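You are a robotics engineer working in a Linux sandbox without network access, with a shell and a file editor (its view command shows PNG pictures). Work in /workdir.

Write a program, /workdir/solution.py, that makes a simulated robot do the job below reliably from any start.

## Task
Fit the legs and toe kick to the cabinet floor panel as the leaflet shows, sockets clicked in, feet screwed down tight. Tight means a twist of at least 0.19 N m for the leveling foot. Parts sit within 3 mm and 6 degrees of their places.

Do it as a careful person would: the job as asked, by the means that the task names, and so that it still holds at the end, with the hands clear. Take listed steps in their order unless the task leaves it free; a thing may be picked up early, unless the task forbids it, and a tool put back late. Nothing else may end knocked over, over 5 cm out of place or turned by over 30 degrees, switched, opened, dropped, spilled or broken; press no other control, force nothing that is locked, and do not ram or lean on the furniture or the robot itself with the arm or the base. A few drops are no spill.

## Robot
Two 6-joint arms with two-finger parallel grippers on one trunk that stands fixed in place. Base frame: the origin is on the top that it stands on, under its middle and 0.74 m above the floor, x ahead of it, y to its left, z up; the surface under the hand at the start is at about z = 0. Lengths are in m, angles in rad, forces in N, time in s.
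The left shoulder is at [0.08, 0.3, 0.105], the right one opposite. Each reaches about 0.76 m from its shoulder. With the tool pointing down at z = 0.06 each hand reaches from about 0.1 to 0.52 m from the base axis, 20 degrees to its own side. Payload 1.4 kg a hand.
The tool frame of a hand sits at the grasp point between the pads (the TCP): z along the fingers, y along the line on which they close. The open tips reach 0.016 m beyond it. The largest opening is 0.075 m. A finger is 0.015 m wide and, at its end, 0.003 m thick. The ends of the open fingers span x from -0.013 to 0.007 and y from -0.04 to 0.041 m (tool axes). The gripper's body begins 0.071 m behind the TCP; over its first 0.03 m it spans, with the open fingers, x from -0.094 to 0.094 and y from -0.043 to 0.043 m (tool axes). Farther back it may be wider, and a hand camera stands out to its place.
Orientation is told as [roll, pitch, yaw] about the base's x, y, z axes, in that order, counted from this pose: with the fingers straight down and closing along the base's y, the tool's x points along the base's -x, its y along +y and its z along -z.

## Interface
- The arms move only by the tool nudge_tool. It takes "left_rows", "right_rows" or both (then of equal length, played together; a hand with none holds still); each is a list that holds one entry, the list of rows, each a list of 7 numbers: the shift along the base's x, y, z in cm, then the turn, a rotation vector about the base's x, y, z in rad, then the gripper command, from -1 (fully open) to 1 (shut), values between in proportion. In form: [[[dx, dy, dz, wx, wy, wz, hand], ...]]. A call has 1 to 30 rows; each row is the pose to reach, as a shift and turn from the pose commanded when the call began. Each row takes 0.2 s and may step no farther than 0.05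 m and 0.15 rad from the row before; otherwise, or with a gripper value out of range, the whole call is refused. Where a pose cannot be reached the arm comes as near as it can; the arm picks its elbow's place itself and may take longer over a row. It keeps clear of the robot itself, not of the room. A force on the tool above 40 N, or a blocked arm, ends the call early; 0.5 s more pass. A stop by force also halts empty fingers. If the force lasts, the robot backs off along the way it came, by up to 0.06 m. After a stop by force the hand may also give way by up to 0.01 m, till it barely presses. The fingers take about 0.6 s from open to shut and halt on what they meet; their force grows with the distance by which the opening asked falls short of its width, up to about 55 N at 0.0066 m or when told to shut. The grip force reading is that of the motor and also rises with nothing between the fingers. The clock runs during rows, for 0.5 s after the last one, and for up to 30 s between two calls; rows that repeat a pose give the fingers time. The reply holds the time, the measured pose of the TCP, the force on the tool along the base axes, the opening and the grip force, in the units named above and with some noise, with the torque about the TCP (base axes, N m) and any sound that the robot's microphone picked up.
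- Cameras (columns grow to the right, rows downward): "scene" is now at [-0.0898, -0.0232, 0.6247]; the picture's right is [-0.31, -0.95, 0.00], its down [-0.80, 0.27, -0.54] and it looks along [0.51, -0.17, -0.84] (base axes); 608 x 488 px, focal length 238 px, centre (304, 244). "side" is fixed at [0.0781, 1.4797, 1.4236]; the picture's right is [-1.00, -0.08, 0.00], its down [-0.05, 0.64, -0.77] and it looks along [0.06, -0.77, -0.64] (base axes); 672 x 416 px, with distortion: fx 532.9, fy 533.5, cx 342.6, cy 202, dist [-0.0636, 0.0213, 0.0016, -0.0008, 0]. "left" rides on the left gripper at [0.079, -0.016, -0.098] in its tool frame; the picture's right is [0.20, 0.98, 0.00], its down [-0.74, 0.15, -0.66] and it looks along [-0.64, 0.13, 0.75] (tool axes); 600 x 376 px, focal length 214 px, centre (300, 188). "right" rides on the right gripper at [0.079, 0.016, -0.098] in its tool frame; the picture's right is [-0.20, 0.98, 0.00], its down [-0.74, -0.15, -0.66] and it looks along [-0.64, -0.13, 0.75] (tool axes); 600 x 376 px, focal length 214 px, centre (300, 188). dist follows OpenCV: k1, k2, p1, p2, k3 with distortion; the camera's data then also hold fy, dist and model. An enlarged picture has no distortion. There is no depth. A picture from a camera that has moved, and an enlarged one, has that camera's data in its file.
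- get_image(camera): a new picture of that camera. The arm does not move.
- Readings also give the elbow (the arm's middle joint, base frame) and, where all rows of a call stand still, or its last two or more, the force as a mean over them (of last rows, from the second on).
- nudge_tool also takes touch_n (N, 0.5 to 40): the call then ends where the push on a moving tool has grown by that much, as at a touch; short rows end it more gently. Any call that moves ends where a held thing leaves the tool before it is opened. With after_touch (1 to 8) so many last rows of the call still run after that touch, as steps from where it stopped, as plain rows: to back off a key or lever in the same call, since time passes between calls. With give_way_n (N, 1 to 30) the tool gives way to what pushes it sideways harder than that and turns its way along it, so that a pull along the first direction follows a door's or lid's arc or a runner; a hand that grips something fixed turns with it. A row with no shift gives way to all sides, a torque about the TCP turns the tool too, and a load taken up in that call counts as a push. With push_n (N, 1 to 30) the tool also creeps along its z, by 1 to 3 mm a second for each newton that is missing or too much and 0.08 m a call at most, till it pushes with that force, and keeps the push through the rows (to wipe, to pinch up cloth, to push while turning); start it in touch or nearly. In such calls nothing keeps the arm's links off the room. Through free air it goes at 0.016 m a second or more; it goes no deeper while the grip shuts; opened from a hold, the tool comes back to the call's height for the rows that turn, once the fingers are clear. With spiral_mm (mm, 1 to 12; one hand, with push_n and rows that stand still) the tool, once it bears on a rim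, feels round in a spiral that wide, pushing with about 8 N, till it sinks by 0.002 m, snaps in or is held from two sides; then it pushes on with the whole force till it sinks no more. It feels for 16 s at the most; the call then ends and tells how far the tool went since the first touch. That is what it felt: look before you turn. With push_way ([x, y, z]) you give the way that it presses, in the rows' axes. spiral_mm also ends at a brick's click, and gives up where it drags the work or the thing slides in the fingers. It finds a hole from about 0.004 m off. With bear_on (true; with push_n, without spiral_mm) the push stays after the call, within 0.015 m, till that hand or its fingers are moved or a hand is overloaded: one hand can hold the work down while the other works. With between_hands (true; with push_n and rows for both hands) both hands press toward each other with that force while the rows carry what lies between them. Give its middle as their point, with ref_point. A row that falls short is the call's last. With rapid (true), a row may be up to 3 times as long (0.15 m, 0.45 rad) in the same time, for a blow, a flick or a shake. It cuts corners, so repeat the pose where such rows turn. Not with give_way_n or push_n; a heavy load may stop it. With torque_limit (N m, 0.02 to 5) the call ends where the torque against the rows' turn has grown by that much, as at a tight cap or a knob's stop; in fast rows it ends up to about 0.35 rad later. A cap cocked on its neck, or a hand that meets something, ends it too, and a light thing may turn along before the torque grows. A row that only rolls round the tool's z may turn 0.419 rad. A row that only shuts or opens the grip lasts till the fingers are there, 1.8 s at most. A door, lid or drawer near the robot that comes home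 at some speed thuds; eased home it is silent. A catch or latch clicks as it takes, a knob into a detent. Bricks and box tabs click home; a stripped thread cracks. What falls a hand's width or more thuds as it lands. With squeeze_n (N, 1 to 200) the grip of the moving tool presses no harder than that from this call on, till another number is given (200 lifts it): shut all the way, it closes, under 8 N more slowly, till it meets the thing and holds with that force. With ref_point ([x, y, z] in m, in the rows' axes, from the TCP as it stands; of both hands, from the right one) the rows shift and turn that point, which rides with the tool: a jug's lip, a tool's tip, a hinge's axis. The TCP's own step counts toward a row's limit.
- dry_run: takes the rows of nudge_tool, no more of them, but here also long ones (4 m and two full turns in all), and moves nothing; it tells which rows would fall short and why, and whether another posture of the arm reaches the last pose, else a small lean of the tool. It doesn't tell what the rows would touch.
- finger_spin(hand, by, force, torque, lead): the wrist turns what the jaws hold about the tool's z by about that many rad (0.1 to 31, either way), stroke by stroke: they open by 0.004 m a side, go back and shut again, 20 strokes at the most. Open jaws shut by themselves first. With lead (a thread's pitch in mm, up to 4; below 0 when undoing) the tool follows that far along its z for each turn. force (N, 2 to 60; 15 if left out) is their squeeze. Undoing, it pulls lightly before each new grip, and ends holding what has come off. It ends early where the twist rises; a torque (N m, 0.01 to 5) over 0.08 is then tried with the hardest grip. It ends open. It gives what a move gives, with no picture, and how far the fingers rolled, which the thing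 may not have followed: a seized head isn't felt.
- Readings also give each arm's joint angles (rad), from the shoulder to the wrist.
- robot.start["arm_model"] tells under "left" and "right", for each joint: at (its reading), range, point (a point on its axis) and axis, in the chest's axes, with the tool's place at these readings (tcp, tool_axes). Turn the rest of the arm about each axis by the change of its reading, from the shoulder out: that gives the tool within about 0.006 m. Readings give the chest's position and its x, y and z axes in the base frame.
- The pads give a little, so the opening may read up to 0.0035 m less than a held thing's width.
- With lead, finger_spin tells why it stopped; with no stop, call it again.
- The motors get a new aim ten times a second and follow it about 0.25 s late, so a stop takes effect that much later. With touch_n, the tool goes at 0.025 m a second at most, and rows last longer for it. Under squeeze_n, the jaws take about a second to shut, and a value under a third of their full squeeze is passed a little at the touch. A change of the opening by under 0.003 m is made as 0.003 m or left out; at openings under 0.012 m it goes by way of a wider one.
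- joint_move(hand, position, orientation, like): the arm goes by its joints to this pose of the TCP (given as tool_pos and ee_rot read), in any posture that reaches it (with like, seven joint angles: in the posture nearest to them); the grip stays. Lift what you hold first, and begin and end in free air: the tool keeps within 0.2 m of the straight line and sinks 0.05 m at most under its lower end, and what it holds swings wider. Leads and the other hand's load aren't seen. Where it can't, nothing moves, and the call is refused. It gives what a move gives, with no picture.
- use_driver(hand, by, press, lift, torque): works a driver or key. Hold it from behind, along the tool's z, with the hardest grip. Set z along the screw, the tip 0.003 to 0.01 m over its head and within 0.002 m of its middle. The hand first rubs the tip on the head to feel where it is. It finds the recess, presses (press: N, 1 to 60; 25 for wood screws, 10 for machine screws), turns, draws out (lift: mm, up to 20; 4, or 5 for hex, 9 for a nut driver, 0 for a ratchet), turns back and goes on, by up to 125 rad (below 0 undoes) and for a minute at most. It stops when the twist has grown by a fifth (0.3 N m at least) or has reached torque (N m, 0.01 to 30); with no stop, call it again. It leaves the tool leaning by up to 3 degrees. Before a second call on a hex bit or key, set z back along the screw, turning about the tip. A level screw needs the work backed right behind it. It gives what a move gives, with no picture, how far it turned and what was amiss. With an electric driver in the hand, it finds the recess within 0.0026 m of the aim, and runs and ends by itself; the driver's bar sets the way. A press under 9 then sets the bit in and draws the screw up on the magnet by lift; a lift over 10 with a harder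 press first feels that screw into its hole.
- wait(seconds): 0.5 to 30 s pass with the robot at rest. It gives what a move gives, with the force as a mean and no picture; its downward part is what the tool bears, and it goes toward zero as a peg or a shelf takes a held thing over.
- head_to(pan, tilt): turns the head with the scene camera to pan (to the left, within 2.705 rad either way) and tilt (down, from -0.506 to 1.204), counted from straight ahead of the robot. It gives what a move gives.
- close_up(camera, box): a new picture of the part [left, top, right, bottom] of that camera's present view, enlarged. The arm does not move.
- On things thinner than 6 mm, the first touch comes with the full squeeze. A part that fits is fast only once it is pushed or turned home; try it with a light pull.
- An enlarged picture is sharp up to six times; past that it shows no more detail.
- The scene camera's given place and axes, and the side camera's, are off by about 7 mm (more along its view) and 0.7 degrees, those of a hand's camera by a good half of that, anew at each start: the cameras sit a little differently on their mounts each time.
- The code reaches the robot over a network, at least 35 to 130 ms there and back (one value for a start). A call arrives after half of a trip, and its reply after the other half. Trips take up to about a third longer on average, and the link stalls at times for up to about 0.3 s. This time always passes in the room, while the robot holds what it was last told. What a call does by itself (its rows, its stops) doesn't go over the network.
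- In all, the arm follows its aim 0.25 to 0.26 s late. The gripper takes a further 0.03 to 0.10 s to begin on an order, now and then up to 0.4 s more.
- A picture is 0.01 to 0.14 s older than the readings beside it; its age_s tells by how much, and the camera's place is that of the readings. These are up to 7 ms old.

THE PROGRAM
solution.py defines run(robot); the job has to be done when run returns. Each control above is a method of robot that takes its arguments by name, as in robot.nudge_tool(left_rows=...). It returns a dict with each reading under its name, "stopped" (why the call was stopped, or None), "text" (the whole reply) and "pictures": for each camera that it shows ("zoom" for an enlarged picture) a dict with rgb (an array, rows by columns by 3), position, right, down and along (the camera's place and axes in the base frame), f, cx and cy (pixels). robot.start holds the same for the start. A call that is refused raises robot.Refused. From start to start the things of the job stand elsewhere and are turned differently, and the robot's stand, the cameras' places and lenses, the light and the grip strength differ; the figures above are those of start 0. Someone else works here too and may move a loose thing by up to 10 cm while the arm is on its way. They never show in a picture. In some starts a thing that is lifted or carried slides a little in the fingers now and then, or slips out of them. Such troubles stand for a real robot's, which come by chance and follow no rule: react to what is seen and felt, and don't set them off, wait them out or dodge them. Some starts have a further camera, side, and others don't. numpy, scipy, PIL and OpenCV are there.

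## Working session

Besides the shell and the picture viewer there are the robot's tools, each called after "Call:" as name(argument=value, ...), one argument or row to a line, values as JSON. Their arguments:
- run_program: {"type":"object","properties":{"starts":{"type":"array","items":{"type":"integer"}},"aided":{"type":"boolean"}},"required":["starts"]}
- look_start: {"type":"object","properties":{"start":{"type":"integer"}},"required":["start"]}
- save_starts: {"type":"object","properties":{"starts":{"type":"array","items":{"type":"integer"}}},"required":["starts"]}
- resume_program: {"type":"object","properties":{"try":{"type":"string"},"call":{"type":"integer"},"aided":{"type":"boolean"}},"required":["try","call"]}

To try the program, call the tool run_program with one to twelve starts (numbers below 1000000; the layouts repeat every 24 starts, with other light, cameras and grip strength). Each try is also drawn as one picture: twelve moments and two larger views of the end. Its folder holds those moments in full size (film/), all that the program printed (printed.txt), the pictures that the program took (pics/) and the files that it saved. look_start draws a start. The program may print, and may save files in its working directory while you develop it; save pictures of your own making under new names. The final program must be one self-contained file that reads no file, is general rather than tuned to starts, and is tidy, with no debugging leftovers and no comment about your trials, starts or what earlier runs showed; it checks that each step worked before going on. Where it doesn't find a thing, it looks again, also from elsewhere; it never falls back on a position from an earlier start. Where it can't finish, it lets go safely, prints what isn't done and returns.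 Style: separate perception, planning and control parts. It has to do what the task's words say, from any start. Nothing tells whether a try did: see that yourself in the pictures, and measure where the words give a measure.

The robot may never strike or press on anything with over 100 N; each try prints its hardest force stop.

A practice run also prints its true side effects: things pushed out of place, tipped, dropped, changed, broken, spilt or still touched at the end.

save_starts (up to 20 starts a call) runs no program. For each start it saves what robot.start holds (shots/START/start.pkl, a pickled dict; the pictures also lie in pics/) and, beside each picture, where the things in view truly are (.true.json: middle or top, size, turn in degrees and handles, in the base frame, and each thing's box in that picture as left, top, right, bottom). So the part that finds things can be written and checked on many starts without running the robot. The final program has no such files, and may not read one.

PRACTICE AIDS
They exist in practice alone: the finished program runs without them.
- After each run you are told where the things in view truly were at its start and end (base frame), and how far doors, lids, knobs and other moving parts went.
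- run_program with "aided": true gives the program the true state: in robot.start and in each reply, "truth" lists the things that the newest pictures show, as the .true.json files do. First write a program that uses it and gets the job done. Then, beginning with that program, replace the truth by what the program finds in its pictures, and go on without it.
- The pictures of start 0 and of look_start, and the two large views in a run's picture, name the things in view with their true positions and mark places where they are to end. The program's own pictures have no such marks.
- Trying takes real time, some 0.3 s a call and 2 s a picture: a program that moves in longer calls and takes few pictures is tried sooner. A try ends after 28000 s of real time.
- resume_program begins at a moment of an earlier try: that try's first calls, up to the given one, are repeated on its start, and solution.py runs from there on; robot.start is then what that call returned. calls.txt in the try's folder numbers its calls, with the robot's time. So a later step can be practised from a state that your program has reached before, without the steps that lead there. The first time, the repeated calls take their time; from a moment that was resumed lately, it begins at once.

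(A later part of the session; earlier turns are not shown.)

```bash
cd /workdir && cat src/10_geometry.py src/20_parts.py src/30_kinematics.py
```

```text
"""Fit sockets, clips, posts, toe kick and feet to a cabinet floor panel, in the leaflet's order.

Perception fits edge models of the parts to the hand cameras' pictures and feeds one Kalman filter
that holds the parts' poses and each arm's calibration.  Planning picks grips, hand-overs and paths.
Control moves the arms and makes each joint by sight and feel.
"""
import contextlib
import itertools
import re

import cv2
import numpy as np
from scipy.sparse.csgraph import dijkstra
from scipy.spatial import ConvexHull
from scipy.spatial.transform import Rotation

MM = 0.001
DEG = np.pi / 180
X, Y, Z = np.eye(3)
TOOL_DOWN = np.diag([-1.0, 1.0, -1.0])
HANDS = ("left", "right")
MAX_OPENING = 0.075


class Setback(Exception):
    """A step did not work this time and may be tried again."""


class Unreachable(Setback):
    """No plan was found."""


class Stopped(Setback):
    """The robot ended a move early."""


# ======================================================================================
# Geometry
# ======================================================================================

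def rot(vector):
    vector = np.asarray(vector, float)
    return Rotation.from_rotvec(vector.reshape(-1, 3)).as_matrix().reshape(vector.shape + (3,))


def rotvec(matrix):
    return Rotation.from_matrix(matrix.reshape(-1, 3, 3)).as_rotvec().reshape(matrix.shape[:-1])


def pose(rotation=np.eye(3), position=(0, 0, 0)):
    """A 4 x 4 transform, or a stack of them."""
    rotation, position = np.asarray(rotation, float), np.asarray(position, float)
    out = np.zeros(np.broadcast_shapes(rotation.shape[:-2], position.shape[:-1]) + (4, 4))
    out[..., :3, :3], out[..., :3, 3], out[..., 3, 3] = rotation, position, 1
    return out


def shift(x=0.0, y=0.0, z=0.0):
    return pose(position=(x, y, z))


def raised(frames, height):
    return pose(position=np.multiply.outer(height, Z)) @ frames


def spin(angle):
    return pose(rot(np.multiply.outer(angle, Z)))


def inverse(frame):
    back = np.swapaxes(frame[..., :3, :3], -1, -2)
    return pose(back, -(back @ frame[..., :3, 3:])[..., 0])


def apply(frame, points):
    return np.asarray(points, float) @ np.swapaxes(frame[..., :3, :3], -1, -2) + frame[..., None, :3, 3]


def nudged(frame, step):
    """The frame shifted by step[:3] and turned about its own origin by step[3:], in its parent's axes."""
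    return pose(rot(step[..., 3:]) @ frame[:3, :3], frame[:3, 3] + step[..., :3])


def difference(to, start):
    """The step for which nudged(start, step) is the frame 'to'."""
    turn = rotvec(to[..., :3, :3] @ np.swapaxes(start[..., :3, :3], -1, -2))
    return np.concatenate([to[..., :3, 3] - start[..., :3, 3], turn], axis=-1)


def length(vectors):
    return np.linalg.norm(vectors, axis=-1)


def wrapped(angle, period=2 * np.pi):
    return (angle + period / 2) % period - period / 2


def heading(frame):
    return np.arctan2(frame[1, 0], frame[0, 0])


def lean(frame):
    return np.arccos(np.clip(frame[2, 2], -1, 1))


def nearest_rotation(matrix):
    u, _, vt = np.linalg.svd(matrix)
    return u @ vt


def variances(*sigmas):
    return np.diag(np.hstack(sigmas) ** 2)


def ring(radius, z, count=32, centre=(0, 0)):
    angle = np.arange(count) * 2 * np.pi / count
    return np.c_[centre[0] + radius * np.cos(angle), centre[1] + radius * np.sin(angle), np.full(count, z)]


def circle_edge(radius, z, count=32, centre=(0, 0)):
    """Edge samples, each a point and its tangent."""
    unit = ring(1.0, 0.0, count)
    return np.c_[ring(radius, z, count, centre), np.cross(Z, unit)]


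def line_edge(start, end, spacing=4 * MM):
    start, run = np.asarray(start, float), np.subtract(end, start)
    count = max(2, int(round(length(run) / spacing)))
    along = (np.arange(count) + 0.5) / count
    return np.c_[start + along[:, None] * run, np.tile(run / length(run), (count, 1))]


def loop_edge(corners, spacing=4 * MM):
    return np.vstack([line_edge(corners[i - 1], corners[i], spacing) for i in range(len(corners))])


def rectangle(x0, x1, y0, y1, z):
    return np.array([(x0, y0, z), (x1, y0, z), (x1, y1, z), (x0, y1, z)])


class Solid:
    """A convex body, for telling what hides what."""

    def __init__(self, corners):
        self.corners = np.asarray(corners, float)
        self.planes = np.unique(np.round(ConvexHull(self.corners).equations, 6), axis=0)

    def hides(self, eye, points, margin):
        """Which of the sight lines from the eye to the points pass through the body, grown by the margin."""
        normals = self.planes[:, :3]
        outside = normals @ eye + self.planes[:, 3] - margin
        rate = (points - eye) @ normals.T
        crossing = -outside / np.where(np.abs(rate) < 1e-12, 1e-12, rate)
        enter = np.where(rate < 0, crossing, 0).max(axis=1)
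        leave = np.where(rate >= 0, crossing, 1).min(axis=1)
        return np.maximum(enter, 0) < np.minimum(leave, 1)

    def distance(self, points):
        return (points @ self.planes[:, :3].T + self.planes[:, 3]).max(axis=-1)


class Cylinder(Solid):
    def __init__(self, radius, low, high):
        super().__init__(np.vstack([ring(radius, low, 24), ring(radius, high, 24)]))
        self.radius, self.low, self.high = radius, low, high

    def distance(self, points):
        side = np.hypot(points[..., 0], points[..., 1]) - self.radius
        end = np.maximum(self.low - points[..., 2], points[..., 2] - self.high)
        return np.hypot(np.maximum(side, 0), np.maximum(end, 0)) + np.minimum(np.maximum(side, end), 0)

    def outline(self, eye):
        """The two straight edges of the side, as seen from the eye."""
        spread = np.arccos(min(1.0, self.radius / max(np.hypot(eye[0], eye[1]), 1e-6)))
        angles = np.arctan2(eye[1], eye[0]) + np.array([-spread, spread])
        feet = self.radius * np.c_[np.cos(angles), np.sin(angles)]
        return np.vstack([line_edge((*foot, self.low), (*foot, self.high), 3 * MM) for foot in feet])

    def skin(self):
        heights = np.linspace(self.low, self.high, 2 + int((self.high - self.low) / 0.02))
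        return np.vstack([ring(self.radius, z, 10) for z in heights])


class Box(Solid):
    def __init__(self, x0, x1, y0, y1, z0, z1):
        super().__init__(np.vstack([rectangle(x0, x1, y0, y1, z0), rectangle(x0, x1, y0, y1, z1)]))
        self.low, self.high = np.array([x0, y0, z0]), np.array([x1, y1, z1])

    def distance(self, points):
        beyond = np.maximum(self.low - points, points - self.high)
        return length(np.maximum(beyond, 0)) + np.minimum(beyond.max(axis=-1), 0)

    def edges(self, spacing=4 * MM):
        uprights = [line_edge(a, b, spacing) for a, b in zip(self.corners[:4], self.corners[4:])]
        return np.vstack([loop_edge(self.corners[:4], spacing), loop_edge(self.corners[4:], spacing)] + uprights)

    def skin(self):
        return np.vstack([self.corners, self.edges(0.015)[:, :3]])


class Shape:
    """A part's solids and the edges that show in a picture, in the part's own frame."""

    def __init__(self, solids, edges=(), outlined=()):
        self.solids, self.edges, self.outlined = solids, np.vstack([np.zeros((0, 6)), *edges]), outlined
        self.corners = np.vstack([self.edges[:, :3]] + [solid.corners for solid in solids])
        self.middle = (self.corners.min(axis=0) + self.corners.max(axis=0)) / 2
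        self.radius = length(self.corners - self.middle).max()

    def hides(self, eye, points, margin):
        hidden = np.zeros(len(points), bool)
        for solid in self.solids:
            hidden |= solid.hides(eye, points, margin)
        return hidden

    def edges_from(self, eye):
        edges = np.vstack([self.edges] + [cylinder.outline(eye) for cylinder in self.outlined])
        return edges[~self.hides(eye, edges[:, :3], -0.1 * MM)]

    def distance(self, points):
        return np.min([solid.distance(points) for solid in self.solids], axis=0)

    def skin(self):
        return np.vstack([solid.skin() for solid in self.solids])


# ======================================================================================
# The parts, the fixtures and the gripper.  A part's origin is the middle of its underside.
# ======================================================================================

PANEL_TOP = 0.018
HOLES = [(0.055, 0.135), (0.055, -0.135), (-0.075, 0.135), (-0.075, -0.135)]  # kick side first
SOCKET_SPIGOT, SOCKET_FLANGE_TOP, SOCKET_HEIGHT = 0.010, 0.014, 0.038
BARREL = SOCKET_HEIGHT - SOCKET_FLANGE_TOP
FLANGE_TOP = PANEL_TOP + SOCKET_FLANGE_TOP - SOCKET_SPIGOT  # of a fitted socket, over the table
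CLIP_SLOT, CLIP_FLOOR, CLIP_HEIGHT = 0.0438, 0.003, 0.030
POST_SPIGOT, POST_SHOULDER, POST_HEIGHT = 0.025, 0.082, 0.106
FOOT_HUB, FOOT_HEIGHT = 0.028, 0.040
THREAD_LENGTH, THREAD_PITCH = 0.009, 0.003
BOARD_LENGTH, BOARD_THICKNESS, BOARD_HEIGHT = 0.380, 0.012, 0.076
FIXTURE_FLOOR = 0.004
FINGER_TIP = 0.019
PAD = np.array([-0.003, 0.0, 0.006])


def turned_shape(steps, rims, extra_edges=(), extra_solids=()):
    """A stack of cylinders (radius, low, high) with visible rims (radius, height)."""
    cylinders = [Cylinder(*step) for step in steps]
    edges = [circle_edge(radius, z, int(12 + 1200 * radius)) for radius, z in rims]
    return Shape(cylinders + list(extra_solids), edges + list(extra_edges), cylinders)


def socket_shapes():
    steps = [(0.0165, 0, SOCKET_SPIGOT), (0.027, SOCKET_SPIGOT, SOCKET_FLANGE_TOP),
             (0.020, SOCKET_FLANGE_TOP, SOCKET_HEIGHT)]
    rims = [(0.0163, 0), (0.027, 0.0098), (0.027, 0.0138), (0.0201, 0.0138), (0.0201, SOCKET_HEIGHT)]
    bore = loop_edge(ring(0.0143, SOCKET_HEIGHT, 6), 2.5 * MM)
    return turned_shape(steps, rims, [bore]), turned_shape(steps, rims)


def clip_shapes():
    steps, rims = [(0.0245, 0, 0.022)], [(0.0245, 0), (0.0245, 0.022), (0.0206, 0.022)]
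    near, far, wall, half = 0.0335, 0.053, 0.003, 0.016
    solids = [Box(0.02, near, -0.008, 0.008, 0, 0.022), Box(near, far, -half, half, 0, CLIP_FLOOR),
              Box(near, near + wall, -half, half, 0, 0.029), Box(far - wall, far, -half, half, 0, 0.029)]
    edges = [line_edge((x, -half, z), (x, half, z), 3 * MM)
             for x, z in [(near, CLIP_HEIGHT), (far, CLIP_HEIGHT), (far, 0), (far - wall, CLIP_FLOOR)]]
    for side in (-1, 1):
        edges += [line_edge((x, side * half, CLIP_FLOOR), (x, side * half, 0.026))
                  for x in (near, near + wall, far - wall, far)]
        edges += [line_edge((near, side * half, 0), (far, side * half, 0)),
                  line_edge((0.025, side * 0.008, 0.022), (near, side * 0.008, 0.022))]
    return turned_shape(steps, rims, edges, solids), turned_shape(steps, rims)


def post_shapes():
    steps = [(0.018, POST_SPIGOT, POST_SHOULDER - MM), (0.0057, POST_SHOULDER, POST_HEIGHT - MM)]
    rims = [(0.018, 0.0252), (0.018, POST_SHOULDER - MM), (0.017, POST_SHOULDER), (0.0049, POST_HEIGHT)]
    corners = ring(0.0139, 0.0, 6)
    spigot = [loop_edge(corners, 2.5 * MM)] + [line_edge(c, c + 0.02 * Z, 3 * MM) for c in corners]
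    whole = turned_shape(steps, rims, spigot, [Cylinder(0.0119, 0, POST_SPIGOT)])
    return whole, turned_shape(steps, rims)


def foot_shapes():
    shape = turned_shape([(0.018, 0, FOOT_HUB), (0.027, FOOT_HUB, FOOT_HEIGHT - 1.5 * MM)],
                         [(0.0178, 0), (0.027, FOOT_HUB), (0.0261, FOOT_HEIGHT)])
    return shape, shape


def board_shapes():
    box = Box(-BOARD_THICKNESS / 2, BOARD_THICKNESS / 2, -BOARD_LENGTH / 2, BOARD_LENGTH / 2, 0, BOARD_HEIGHT)
    shape = Shape([box], [box.edges()])
    return shape, shape


def panel_shapes():
    box = Box(-0.12, 0.12, -0.19, 0.19, 0, PANEL_TOP)
    label = loop_edge(rectangle(0.0992, 0.119, -0.1, 0.1, PANEL_TOP))
    holes = [circle_edge(0.0173, PANEL_TOP, 36, hole) for hole in HOLES]
    return Shape([box], [loop_edge(box.corners[4:]), label] + holes), Shape([box], [label])


def leaflet_shapes():
    """The leaflet's stand; its origin is the middle of the sheet's lower edge and it leans toward +x."""
    sheet = np.array([(0, -0.21, 0.002), (0, 0.21, 0.002), (0.149, 0.21, 0.264), (0.149, -0.21, 0.264)])
    shape = Shape([Solid(np.vstack([sheet, rectangle(0.002, 0.19, -0.21, 0.21, 0)]))], [loop_edge(sheet, 6 * MM)])
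    return shape, shape


class Kind:
    """What is known of a sort of part.

    The probe is the share of its shape that looks the same however the part is turned; the period is the turn
    after which all of it does.  It is gripped across this width and at this height; rise is how far the hand
    keeps above it, or it above its seat, to be clear.
    """

    def __init__(self, name, shapes, count, period, width=None, grip_height=None, rise=0.045):
        self.name, self.count, self.period = name, count, period
        self.shape, self.probe = shapes
        self.width, self.grip_height, self.rise = width, grip_height, rise


SOCKET = Kind("leg socket", socket_shapes(), 4, np.pi / 3, 0.040, 0.031)
CLIP = Kind("kick board clip", clip_shapes(), 2, 2 * np.pi, 0.049, 0.017)
POST = Kind("leg post", post_shapes(), 4, np.pi / 3, 0.036, 0.066, rise=0.065)
FOOT = Kind("leveling foot", foot_shapes(), 4, 10 * DEG, 0.054, 0.034, rise=0.038)
BOARD = Kind("toe kick board", board_shapes(), 1, np.pi, BOARD_THICKNESS, 0.055)
PANEL = Kind("floor panel", panel_shapes(), 1, 2 * np.pi)
LEAFLET = Kind("leaflet", leaflet_shapes(), 1, 2 * np.pi)
KINDS = (PANEL, BOARD, LEAFLET, SOCKET, CLIP, POST, FOOT)

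STANDS = {POST: Shape([Cylinder(0.044, -FIXTURE_FLOOR, 0.016)]),
          BOARD: Shape([Box(-0.027, 0.027, y - 0.03, y + 0.03, -FIXTURE_FLOOR, 0.02) for y in (-0.12, 0.12)])}
MAST = Shape([Cylinder(0.055, 0, 0.1), Cylinder(0.04, 0.1, 0.6)])
ARM_BASE = Shape([Cylinder(0.055, -0.1, 0.15), Box(-0.044, 0.044, -0.107, 0.107, -0.1, 0.03)])
TABLE = Shape([Box(-1, 1, -1, 1, -0.1, 0)])
SURROUNDINGS = Shape([Box(-1, 1, -1, -0.74, 0, 1), Box(-1, 1, 0.74, 1, 0, 1), Box(-1, -0.2, -1, 1, 0, 1)])
UNSEEN = Shape([Box(-1, 1, -1, 1, 0, 0.12)])

BOARD_END = Box(-BOARD_THICKNESS / 2, BOARD_THICKNESS / 2, BOARD_LENGTH / 2 - 0.04, BOARD_LENGTH / 2, 0, BOARD_HEIGHT)

FINGER_SECTIONS = [(FINGER_TIP, -0.004, 0.003), (-0.008, -0.029, 0.007), (-0.033, -0.05, 0.017),
                   (-0.05, -0.071, 0.024), (-0.071, -0.089, 0.024)]  # height, back edge, thickness
FINGER_OUTLINE = np.array([(-28.6, 0.7, -9.4), (-5.7, -0.1, 15.1), (5.0, 1.9, 18.8), (5.1, 7.6, -12.3),
                           (5.5, 22.1, -47.6)]) * MM


def finger_shape(side):
    """The finger on the tool's +y or -y side, with the origin on its pad."""
    cuts = [rectangle(back, 0.006, 0, side * thickness, z) for z, back, thickness in FINGER_SECTIONS]
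    return Shape([Solid(np.vstack(pair)) for pair in zip(cuts, cuts[1:])])


def finger_edges(opening, eye):
    """The outlines of both fingers as the hand's camera sees them, in the tool's axes about the eye."""
    edges = []
    for side in (-1, 1):
        outline = FINGER_OUTLINE * (1, side, 1) + side * opening / 2 * Y - eye
        outline = outline if side * outline[0, 1] > 4 * MM else outline[2:]
        edges += [line_edge(a, b, 2 * MM) for a, b in zip(outline, outline[1:])]
    return Shape([], edges)


def hand_spheres(opening):
    """Centres in the tool's frame and radii of spheres that fill the fingers, the gripper's body and the camera."""
    finger = [(0.016, 0.0025, (-0.003, 0.004)), (0.006, 0.003, (-0.011, 0.003)), (-0.004, 0.004, (-0.02, -0.009, 0.002)),
              (-0.017, 0.006, (-0.029, -0.015, 0.0)), (-0.033, 0.0095, (-0.04, -0.022, -0.004)),
              (-0.052, 0.013, (-0.056, -0.034, -0.007)), (-0.065, 0.011, (-0.08,))]
    spheres = [(x, side * (opening / 2 + 0.9 * r), z, r) for z, r, xs in finger for x in xs for side in (-1, 1)]
    spheres += [(x, y, -0.087, 0.023) for x in (-0.073, -0.044, -0.015) for y in (-0.027, 0, 0.027)]
    spheres += [(-0.044, 0, z, 0.036) for z in (-0.12, -0.15, -0.18)]
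    spheres += [(x, y, z, 0.021) for x, z in ((0.083, -0.105), (0.055, -0.125), (0.02, -0.135)) for y in (-0.014, 0.014)]
    return np.array(spheres)


FINGERS = {side: finger_shape(side) for side in (-1, 1)}
PALM = Shape([Box(-0.094, 0.007, -0.05, 0.05, -0.11, -0.062)])


# ======================================================================================
# Kinematics
# ======================================================================================

class Chain:
    """The six joints of one arm: a turning base, three parallel hinges, a wrist swing and a roll."""

    JOINTS = [0, 1, 3, 4, 5, 6]
    LEVEL = np.array([0, 0, np.pi / 2, 0, np.pi / 2, 0])
    MASSES = np.array([1.3, 0.9, 0.3, 0.35, 0.7])

    def __init__(self, model, chest):
        self.limits = np.array(model["range"])[self.JOINTS]
        self.start = self.zero = np.array(model["at"])[self.JOINTS]
        self.points = np.array(model["point"])[self.JOINTS] + chest
        self.axes = np.array(model["axis"])[self.JOINTS]
        self.axes /= length(self.axes)[:, None]
        self.tool = pose(nearest_rotation(np.transpose(model["tool_axes"])), np.add(model["tcp"], chest))
        tool, axes, points = self.frames(self.LEVEL)
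        self.zero, self.points, self.axes = self.LEVEL, points, np.round(axes)
        self.tool = pose(np.round(tool[:3, :3]), tool[:3, 3])
        self.base = points[0, :2]
        self.wrist = np.array([points[4, 0], self.base[1], points[5, 2]])

    def frames(self, angles):
        """The tool's pose and each joint's axis and place, for one posture or a stack of them."""
        angles = np.asarray(angles, float)
        turn, place = np.eye(3), np.zeros(angles.shape[:-1] + (3,))
        axes, points = [], []
        for i, (axis, point) in enumerate(zip(self.axes, self.points)):
            axes.append(np.broadcast_to(turn @ axis, place.shape))
            points.append(turn @ point + place)
            cross = np.cross(np.eye(3), axis)
            angle = (angles[..., i] - self.zero[i])[..., None, None]
            turn = turn @ (np.eye(3) + np.sin(angle) * cross + (1 - np.cos(angle)) * (cross @ cross))
            place = points[-1] - turn @ point
        return pose(turn, place) @ self.tool, np.stack(axes, axis=-2), np.stack(points, axis=-2)

    def forward(self, angles):
        return self.frames(angles)[0]

    def weight_torques(self, angles):
        tool, axes, points = self.frames(angles)
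        centres = [(points[..., 1, :] + points[..., 2, :]) / 2, (points[..., 2, :] + points[..., 3, :]) / 2,
                   points[..., 3, :], points[..., 4, :], tool[..., :3, 3] - 0.11 * tool[..., :3, 2]]
        torques = np.zeros(np.shape(angles))
        for link, (centre, mass) in enumerate(zip(centres, self.MASSES), start=1):
            levers = centre[..., None, :] - points[..., :link + 1, :]
            torques[..., :link + 1] += (np.cross(levers, -9.8 * mass * Z) * axes[..., :link + 1, :]).sum(axis=-1)
        return torques

    def backward(self, tool):
        """Joint angles for tool poses, elbow up; an elbow angle of zero where the arm is too short."""
        hand = tool @ inverse(self.tool)
        wrist = hand[..., :3, :3] @ self.wrist + hand[..., :3, 3]
        out = wrist[..., :2] - self.base
        bearing = np.arctan2(out[..., 1], out[..., 0])
        local = spin(-bearing)[..., :3, :3] @ hand[..., :3, :3]
        pitch = np.arctan2(-local[..., 2, 0], local[..., 0, 0])
        swing = np.arcsin(np.clip(local[..., 1, 0], -1, 1))
        roll = np.arctan2(-local[..., 1, 2], local[..., 1, 1])
        plane = self.points[:, 0] - self.base[0] + 1j * self.points[:, 2]
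        upper, fore = plane[2] - plane[1], plane[3] - plane[2]
        span = length(out) + 1j * wrist[..., 2] - (self.wrist[0] - self.points[3, 0]) * np.exp(-1j * pitch) - plane[1]
        bend = np.arccos(np.clip((abs(span) ** 2 - abs(upper) ** 2 - abs(fore) ** 2) / (2 * abs(upper * fore)), -1, 1))
        shoulder = np.angle(upper * (abs(upper) + abs(fore) * np.exp(-1j * bend)) / span)
        elbow = bend - np.angle(upper / fore)
        turns = [bearing * self.axes[0, 2], shoulder, elbow, wrapped(pitch - shoulder - elbow),
                 swing * self.axes[4, 2], roll * self.axes[5, 0]]
        angles = np.stack(turns, axis=-1) + self.zero
        angles[..., 2] *= bend > 0
        return angles

    def slack(self, angles):
        """How far the posture is from the nearest joint stop or from a stretched elbow."""
        room = np.minimum(angles - self.limits[:, 0], self.limits[:, 1] - angles).min(axis=-1)
        return np.minimum(room, angles[..., 2] - 0.55)
```

```bash
cd /workdir && cat src/60_planning.py src/65_grips.py
```

```text
# ======================================================================================
# Planning: free space, paths and viewpoints
# ======================================================================================

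FAR = 0.05
TRAVEL_MARGIN = 0.018
JOINT_WEIGHTS = np.array([1.0, 1.0, 1.0, 0.5, 0.5, 0.3])
WRIST = 9


def remoteness(postures, others):
    """How far each posture is from the nearest of the others."""
    return np.min(length((postures[:, None] - np.reshape(others, (-1, 6))) * JOINT_WEIGHTS), axis=1, initial=np.inf)


def link_spheres(joints):
    """Spheres along the upper arm, the forearm and, from the index WRIST on, the wrist."""
    spans = [(1, 2, (0.15, 0.4, 0.7, 1.0), 0.04), (2, 3, (0.2, 0.4, 0.6, 0.8, 1.0), 0.04), (3, 4, (0.5, 1.0), 0.04)]
    centres = [(1 - t) * joints[..., a, :] + t * joints[..., b, :] for a, b, ts, _ in spans for t in ts]
    return np.stack(centres, axis=-2), np.array([radius for _, _, ts, radius in spans for _ in ts])


def arm_spheres(arm, postures, on_tool):
    tools, joints = arm.frames(postures)
    centres, radii = link_spheres(joints)
    return np.concatenate([centres, apply(tools, on_tool[:, :3])], axis=-2), np.r_[radii, on_tool[:, 3]]


class Space:
    """The room that one arm has, with its fingers this far apart and perhaps with a load in them."""

    def __init__(self, scene, hand, opening, load=None, but=(), extra=(), alone=False):
        self.arm, self.on_tool, self.refusals = scene.arms[hand], hand_spheres(opening), scene.refusals[hand]
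        if load:
            skin = apply(load.pose.value, load.shape.skin())
            self.on_tool = np.vstack([self.on_tool, np.c_[skin, np.zeros(len(skin))]])
        self.bodies = [(shape, pose()) for shape in (TABLE, SURROUNDINGS, MAST)] + list(extra)
        self.bodies += scene.bodies(but=[load, *but])
        self.bases = [arm.base.value for arm in scene.arms.values()]
        other = next(arm for arm in scene.arms.values() if arm is not self.arm)
        self.other = None if alone else arm_spheres(other, other.angles, hand_spheres(other.opening)[-24:])

    def clearances(self, postures):
        """For each posture, the gap to each body, counted up to FAR."""
        centres, radii = arm_spheres(self.arm, postures, self.on_tool)
        gaps = [self.gap(shape, frame, centres[:, 1:], radii[1:]) for shape, frame in self.bodies]
        gaps.append(self.own_gap(centres, radii))
        if self.other:
            gaps.append(self.sphere_gap(centres, radii, self.other[0][None], self.other[1] + 0.01))
        return np.minimum(np.transpose(gaps), FAR)

    def own_gap(self, centres, radii):
        """The gap from the hand to the arms' bases and to its upper arm."""
        gaps = [self.gap(ARM_BASE, frame, centres[:, WRIST:], radii[WRIST:]) for frame in self.bases]
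        return np.min(gaps + [self.sphere_gap(centres[:, WRIST + 2:], radii[WRIST + 2:], centres[:, :3], radii[:3])], axis=0)

    @staticmethod
    def gap(shape, frame, centres, radii):
        near = length(centres - apply(frame, shape.middle)) < shape.radius + radii + FAR
        gaps = np.full(near.shape, FAR + radii.max())
        if near.any():
            gaps[near] = shape.distance(apply(inverse(frame), centres[near]))
        return (gaps - radii).min(axis=1)

    @staticmethod
    def sphere_gap(centres, radii, others, other_radii):
        gaps = [(length(centres - others[:, k:k + 1]) - radii).min(axis=1) - radius for k, radius in enumerate(other_radii)]
        return np.min(gaps, axis=0)

    def path(self, goal, random):
        """Postures that lead from the present one to the goal, by straight moves of the joints."""
        ends = np.array([self.arm.angles, goal])
        end_gaps, end_tools = self.clearances(ends), self.arm.frames(ends)[0]

        def free(postures, margin):
            away = length(self.arm.frames(postures)[0][:, None, :3, 3] - end_tools[:, :3, 3])
            needed = np.minimum(margin, (end_gaps - 1.5 * MM + 0.15 * away[..., None]).min(axis=1))
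            return np.all(self.clearances(postures) >= needed, axis=1)

        def free_between(a, b, margin):
            return free(np.linspace(a, b, 3 + int(length((b - a) * JOINT_WEIGHTS) / 0.03)), margin).all()

        if free_between(*ends, TRAVEL_MARGIN):
            return [goal]
        for margin, count in ((TRAVEL_MARGIN, 400), (TRAVEL_MARGIN, 1500), (0.6 * TRAVEL_MARGIN, 3000)):
            nodes = self.detours(ends, count, random)
            nodes = np.vstack([ends, nodes[free(nodes, margin + 3 * MM)][:250]])
            route = shortest_route(nodes, lambda a, b: free_between(a, b, margin))
            if route:
                return route
        raise Setback("no free path")

    def detours(self, ends, count, random):
        """Reachable postures scattered round the straight way, mostly above it."""
        between = ends[0] + np.clip(random.uniform(-0.2, 1.2, (count, 1)), 0, 1) * (ends[1] - ends[0])
        tools = self.arm.frames(between)[0]
        scatter = random.normal(size=(count, 6)) * (0.07, 0.07, 0.05, 0.2, 0.2, 0.5) + (0, 0, 0.05, 0, 0, 0)
        scatter *= random.uniform(0.3, 1.3, (count, 1))
        postures = self.arm.postures(pose(rot(scatter[:, 3:]) @ tools[:, :3, :3], tools[:, :3, 3] + scatter[:, :3]))
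        return postures[(self.arm.chain.slack(postures) > 0.08) & (remoteness(postures, self.refusals) > 0.2)]


def shortest_route(nodes, is_free):
    """The shortest chain from the first node to the second, testing only the links that it would use."""
    costs = length((nodes[:, None] - nodes) * JOINT_WEIGHTS) ** 1.3 + 0.15
    tested = set()
    for _ in range(500):
        before = dijkstra(costs, indices=0, return_predecessors=True)[1]
        if before[1] < 0:
            break
        route = [1]
        while route[0]:
            route.insert(0, before[route[0]])
        for link in zip(route, route[1:]):
            if link not in tested and not is_free(*nodes[list(link)]):
                costs[link] = costs[link[::-1]] = np.inf
                break
            tested.add(link)
        else:
            return list(nodes[route[1:]])
    return None


def tool_over(arm, bearing, reach, height, tilt=0.0, roll=0.0):
    """Tool poses in polar terms about the arm's base; the tilt leans the fingers outward."""
    place = pose(rot(-np.multiply.outer(tilt, Y)), np.multiply.outer(reach, X) + np.multiply.outer(height, Z))
    return arm.stand @ spin(bearing) @ place @ spin(roll) @ pose(TOOL_DOWN)


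def viewpoints(scene, hand):
    """Free postures high over the table, drawn at random, and the camera's poses there."""
    arm = scene.arms[hand]
    draws = scene.random.uniform((-1.9, 0.12, 0.15, -0.1, -1.7), (1.9, 0.33, 0.26, 0.7, 1.7), (900, 5))
    postures = arm.postures(tool_over(arm, *draws.T))
    postures = postures[(arm.chain.slack(postures) > 0.1) & (remoteness(postures, scene.refusals[hand]) > 0.2)]
    space = Space(scene, hand, MAX_OPENING, extra=[(UNSEEN, pose())], alone=True)
    postures = postures[space.clearances(postures).min(axis=1) > TRAVEL_MARGIN]
    return postures, arm.frames(postures)[0] @ arm.mount.value


def in_plain_view(picture, points):
    """Which of these points, in the camera's frame, lie well inside the picture and away from the fingers."""
    columns, rows = np.moveaxis(picture.pixels(points) / picture.size, -1, 0)
    return picture.shows(points, 25) & ((rows < 0.42) | (abs(columns - 0.5) > 0.3) & (rows < 0.7))


def viewpoints_on_cells(scene, hand, picture, wanted):
    """Postures from which the hand's camera shows much of the wanted cells, each with its worth."""
    arm, (postures, cameras) = scene.arms[hand], viewpoints(scene, hand)
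    points = apply(inverse(cameras), CELLS + 0.025 * Z)
    steep = length(CELLS[:, :2] - cameras[:, None, :2, 3]) < 1.5 * cameras[:, None, 2, 3]
    sharp = np.clip((0.5 - length(points)) / 0.12, 0, 1)
    effort = (1 + 0.15 * remoteness(postures, arm.angles)) / np.clip(remoteness(postures, scene.viewpoints[hand]), 0.1, 0.6)
    likely = np.argsort(-((in_plain_view(picture, points) * steep * sharp) @ wanted) / effort)[:12]
    return [((scene.cells_in_sight(arm, cameras[k], picture) > 0.9) * sharp[k] @ wanted / effort[k], hand, postures[k])
            for k in likely]


def viewpoints_on_end(scene, hand, picture, end):
    """Postures from which the hand's camera shows this end of the board from the side, each with its worth."""
    arm, (postures, cameras) = scene.arms[hand], viewpoints(scene, hand)
    upright = apply(end, np.linspace(BOARD_END.high, BOARD_END.high * (1, 1, 0.2), 8))
    points, sights = apply(inverse(cameras), upright), upright.mean(axis=0) - cameras[:, :3, 3]
    worths = in_plain_view(picture, points).all(axis=1) * np.sqrt(abs(sights @ end[:3, 0])) / length(sights) ** 2
    worths *= length(np.cross(sights, end[:3, 1])) / length(sights) / (1 + 0.1 * remoteness(postures, arm.angles))
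    fits = {k: EdgeFit(picture, None, scene.blockers(arm, cameras[k], scene.board)) for k in np.argsort(-worths)[:12]}
    return [(worths[k] * fit.unblocked(points[k]).mean() ** 2, hand, postures[k]) for k, fit in fits.items() if worths[k]]


# ======================================================================================
# Planning: grips and hand-overs
# ======================================================================================

GRIP_STEP = 10 * DEG
LEANS = np.arange(-40, 41, 10) * DEG


def jaw_opening(kind):
    return min(MAX_OPENING, kind.width + 0.024)


def grips_on(kind):
    """Tool poses in the part's frame, by turn about its axis and by lean, and what each costs in itself."""
    turns = np.array([-90, 90]) * DEG if kind is BOARD else np.arange(0, 2 * np.pi - 1e-6, GRIP_STEP)
    leaning = pose(rot(np.outer(LEANS, Y)) @ TOOL_DOWN) @ shift(*-PAD)
    grips = shift(z=kind.grip_height) @ spin(turns)[:, None] @ leaning
    spheres = hand_spheres(kind.width + 0.004)
    gaps = (kind.shape.distance(apply(grips, spheres[:, :3])) - spheres[:, 3]).min(axis=-1)
    if kind is CLIP:
        spheres = np.vstack([hand_spheres(opening) for opening in np.linspace(kind.width, jaw_opening(kind), 4)])
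        slot = Shape(kind.shape.solids[1:])
        gaps = np.minimum(gaps, (slot.distance(apply(grips, spheres[:, :3])) - spheres[:, 3]).min(axis=-1) - 5 * MM)
    return grips, np.where(gaps > 0, (LEANS / (25 * DEG)) ** 2, np.inf)


GRIPS = {kind: grips_on(kind) for kind in KINDS if kind.width}


def pose_costs(space, tools, rise, committed=False):
    """How awkward it is to come straight down to each of these tool poses; infinite if it can't be done.

    A hand that is committed to its grip may use the reserve that was planned in.
    """
    least_slack, least_gap = (0.02, -4 * MM) if committed else (0.06, 1 * MM)
    flat = tools.reshape(-1, 4, 4)
    postures = space.arm.postures(raised(flat, np.array([[0], [0.5], [1]]) * rise))
    slack = space.arm.chain.slack(postures).min(axis=0)
    refused = remoteness(postures[0], space.refusals)
    costs, reached = np.full(len(flat), np.inf), (slack > least_slack) & (refused > 0.08)
    if reached.any():
        gaps = space.clearances(postures[:, reached].reshape(-1, 6)).reshape(3, reached.sum(), -1).min(axis=0)
        cramped = np.sum(np.maximum(0, 1 - gaps / 0.02) ** 2, axis=1)
        strained = np.maximum(0, 1 - slack[reached] / 0.45) ** 2 + np.maximum(0, 1 - refused[reached] / 0.4)
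        effort = remoteness(postures[2, reached], space.arm.angles)
        costs[reached] = np.where(gaps.min(axis=1) > least_gap, 4 * cramped + 3 * strained + 0.5 * effort, np.inf)
    return costs.reshape(tools.shape[:-2])


def is_hidden(space, tools, point):
    """For each tool pose, whether something stands between the hand's camera and the point."""
    eyes = (tools @ space.arm.mount.value)[..., None, :3, 3]
    line = (point + np.linspace(0.1, 0.8, 12)[:, None] * (eyes - point)).reshape(-1, 12, 3)
    gaps = [space.gap(shape, frame, line, np.zeros(12)) for shape, frame in space.bodies]
    return (np.min(gaps, axis=0) < 4 * MM).reshape(tools.shape[:-2])


def grip_costs(scene, hand, thing, frame, any_turn=False):
    """The cost of each grip on a part at this pose; with any_turn, at the best of the poses that look the same."""
    kind, (grips, _) = thing.kind, GRIPS[thing.kind]
    space = Space(scene, hand, jaw_opening(kind), but=[thing], alone=True)
    costs = pose_costs(space, frame @ grips, kind.rise) + scene.random.uniform(0, scene.whim, grips.shape[:2])
    if any_turn:
        stride = int(round(kind.period / (2 * np.pi) * len(grips)))
        costs = np.min([np.roll(costs, k, axis=0) for k in range(0, len(grips), stride)], axis=0)
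        return costs if thing.spin_known or kind is CLIP else (costs + np.minimum(costs, 20).mean(axis=0)) / 2
    return costs + 2.5 * is_hidden(space, raised(frame @ grips, kind.rise), apply(frame, kind.shape.middle)[0])


class Carry:
    """One hand takes a part with this grip and brings it to the goal: its seat if final, else a stop on the way."""

    def __init__(self, hand, thing, grip, goal, cost, final):
        self.hand, self.thing, self.grip, self.goal, self.cost, self.final = hand, thing, grip, goal, cost, final
        self.tools = [goal @ grip] if thing.held else [thing.frame @ grip, goal @ grip]


def cheapest(plans):
    return min((plan for plan in plans if plan and np.isfinite(plan.cost)), key=lambda plan: plan.cost, default=None)


def best_grip(kind, costs):
    grips, own = GRIPS[kind]
    return grips.reshape(-1, 4, 4)[np.argmin(costs + own)], np.min(costs + own)


def plan_arrival(scene, hand, thing, grip, goals, final, cost=0.0):
    """The carry to the handiest of these goals, with any turn that leaves the part looking the same."""
    goals = np.reshape(goals, (-1, 1, 4, 4)) @ spin(np.arange(0, 2 * np.pi - 1e-6, thing.kind.period))
    space = Space(scene, hand, jaw_opening(thing.kind), but=[thing], alone=True)
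    costs = pose_costs(space, goals @ grip, thing.kind.rise, committed=thing.held)
    return Carry(hand, thing, grip, goals.reshape(-1, 4, 4)[costs.argmin()], cost, final) if np.isfinite(costs).any() else None


def plan_carry(scene, hand, thing, goal, final=True):
    if thing.held:
        return plan_arrival(scene, hand, thing, inverse(thing.pose.value), goal, final)
    costs = grip_costs(scene, hand, thing, thing.frame)
    if np.isfinite(costs).any():
        grip, cost = best_grip(thing.kind, costs + grip_costs(scene, hand, thing, goal, any_turn=True))
        return cheapest([plan_arrival(scene, hand, thing, grip, goal, final, cost)])
    return None


def free_spots(scene, thing, hands):
    """Places on the table or the panel where a part can stand clear of all else, the handiest first."""
    spots = np.array(list(itertools.product(np.arange(0.1, 0.5, 0.02), np.arange(-0.5, 0.5, 0.02), [0.0])))
    on_panel = apply(inverse(scene.panel.frame), spots)
    over = np.all(abs(on_panel[:, :2]) < (0.12 - 0.03, 0.19 - 0.03), axis=1)
    over &= length(on_panel[:, None, :2] - HOLES).min(axis=1) > 0.055
    spots[over, 2] = PANEL_TOP
    bodies = scene.bodies(but=[thing]) + [(MAST, pose())] + [(ARM_BASE, arm.base.value) for arm in scene.arms.values()]
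    room = np.min([np.where(over & (shape is PANEL.shape), 1.0, shape.distance(apply(inverse(frame), spots + 0.01 * Z)))
                   for shape, frame in bodies], axis=0)
    reach = np.max([length(spots[:, :2] - scene.arms[hand].chain.base) for hand in hands], axis=0)
    order = np.argsort(np.maximum(reach, 0.3) - np.minimum(room, 0.09))
    return apart([shift(*spot) for spot in spots[order][room[order] > 0.055][:150]], 0.035)


def plan_hand_over(scene, thing, goal):
    """A carry to a stop from which a hand, most often the other one, can take the part on to the goal."""
    own = GRIPS[thing.kind][1]
    takes = {hand: grip_costs(scene, hand, thing, thing.frame) for hand in HANDS}
    gives = {hand: grip_costs(scene, hand, thing, goal, any_turn=True) + own for hand in HANDS}
    options = []
    for first, second in itertools.product(HANDS, HANDS):
        if np.isinf(takes[first]).all() or np.isinf(gives[second]).all():
            continue
        for spot in free_spots(scene, thing, (first, second))[:4]:
            puts, retakes = (grip_costs(scene, hand, thing, spot) for hand in (first, second))
            for k in range(len(own)):
                onward = (np.roll(retakes, -k, axis=0) + gives[second]).min()
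                stop = spot @ spin(2 * np.pi * k / len(own))
                grip, cost = best_grip(thing.kind, takes[first] + np.roll(puts, -k, axis=0))
                options.append(Carry(first, thing, grip, stop, 3 + max(cost, onward) + 0.3 * min(cost, onward), final=False))
    return cheapest(options)


def plan_fitting(scene, things, goal):
    """The best first carry for bringing one of these parts to the goal."""
    direct = cheapest(plan_carry(scene, hand, thing, goal) for hand in HANDS for thing in things)
    if direct and direct.cost < 11:
        return direct
    nearest = sorted(things, key=lambda thing: length(thing.frame[:3, 3] - goal[:3, 3]))
    hand_overs = filter(None, (plan_hand_over(scene, thing, goal) for thing in nearest if thing.kind is not BOARD))
    return cheapest([direct, next(hand_overs, None)])


def plan_putting_down(scene, hand, thing):
    """A carry that takes a held part, gripped as it is, to a free spot."""
    stops = np.array(free_spots(scene, thing, [hand])[:12])[:, None] @ spin(np.arange(0, thing.kind.period, 20 * DEG))
    return plan_arrival(scene, hand, thing, inverse(thing.pose.value), stops, final=False)


class Strokes:
    """A hand screws a foot down by turning through these grips, again and again."""

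    def __init__(self, hand, foot, grips, cost):
        self.hand, self.grip, self.sweep, self.cost = hand, grips[0], (len(grips) - 1) * GRIP_STEP, cost
        self.tools = foot @ grips[[0, len(grips) // 2, -1]]


def plan_strokes(scene, foot):
    grips, own = GRIPS[FOOT]
    frame, options = foot.frame @ shift(z=-THREAD_LENGTH), []
    for hand in HANDS:
        space = Space(scene, hand, MAX_OPENING, but=[foot], alone=True)
        costs = pose_costs(space, frame @ grips, THREAD_LENGTH + 0.02) + own
        for first, leaning in np.argwhere(np.isfinite(costs)):
            turns = (first - np.arange(len(grips))) % len(grips)
            turns = turns[:np.isinf(costs[turns, leaning]).argmax()]
            for count in range(4, len(turns) + 1):
                cost = np.sum(0.3 * costs[turns[:count], leaning] / count) + 60 / count
                options.append(Strokes(hand, frame, grips[turns[:count], leaning], cost))
    return cheapest(options)
```

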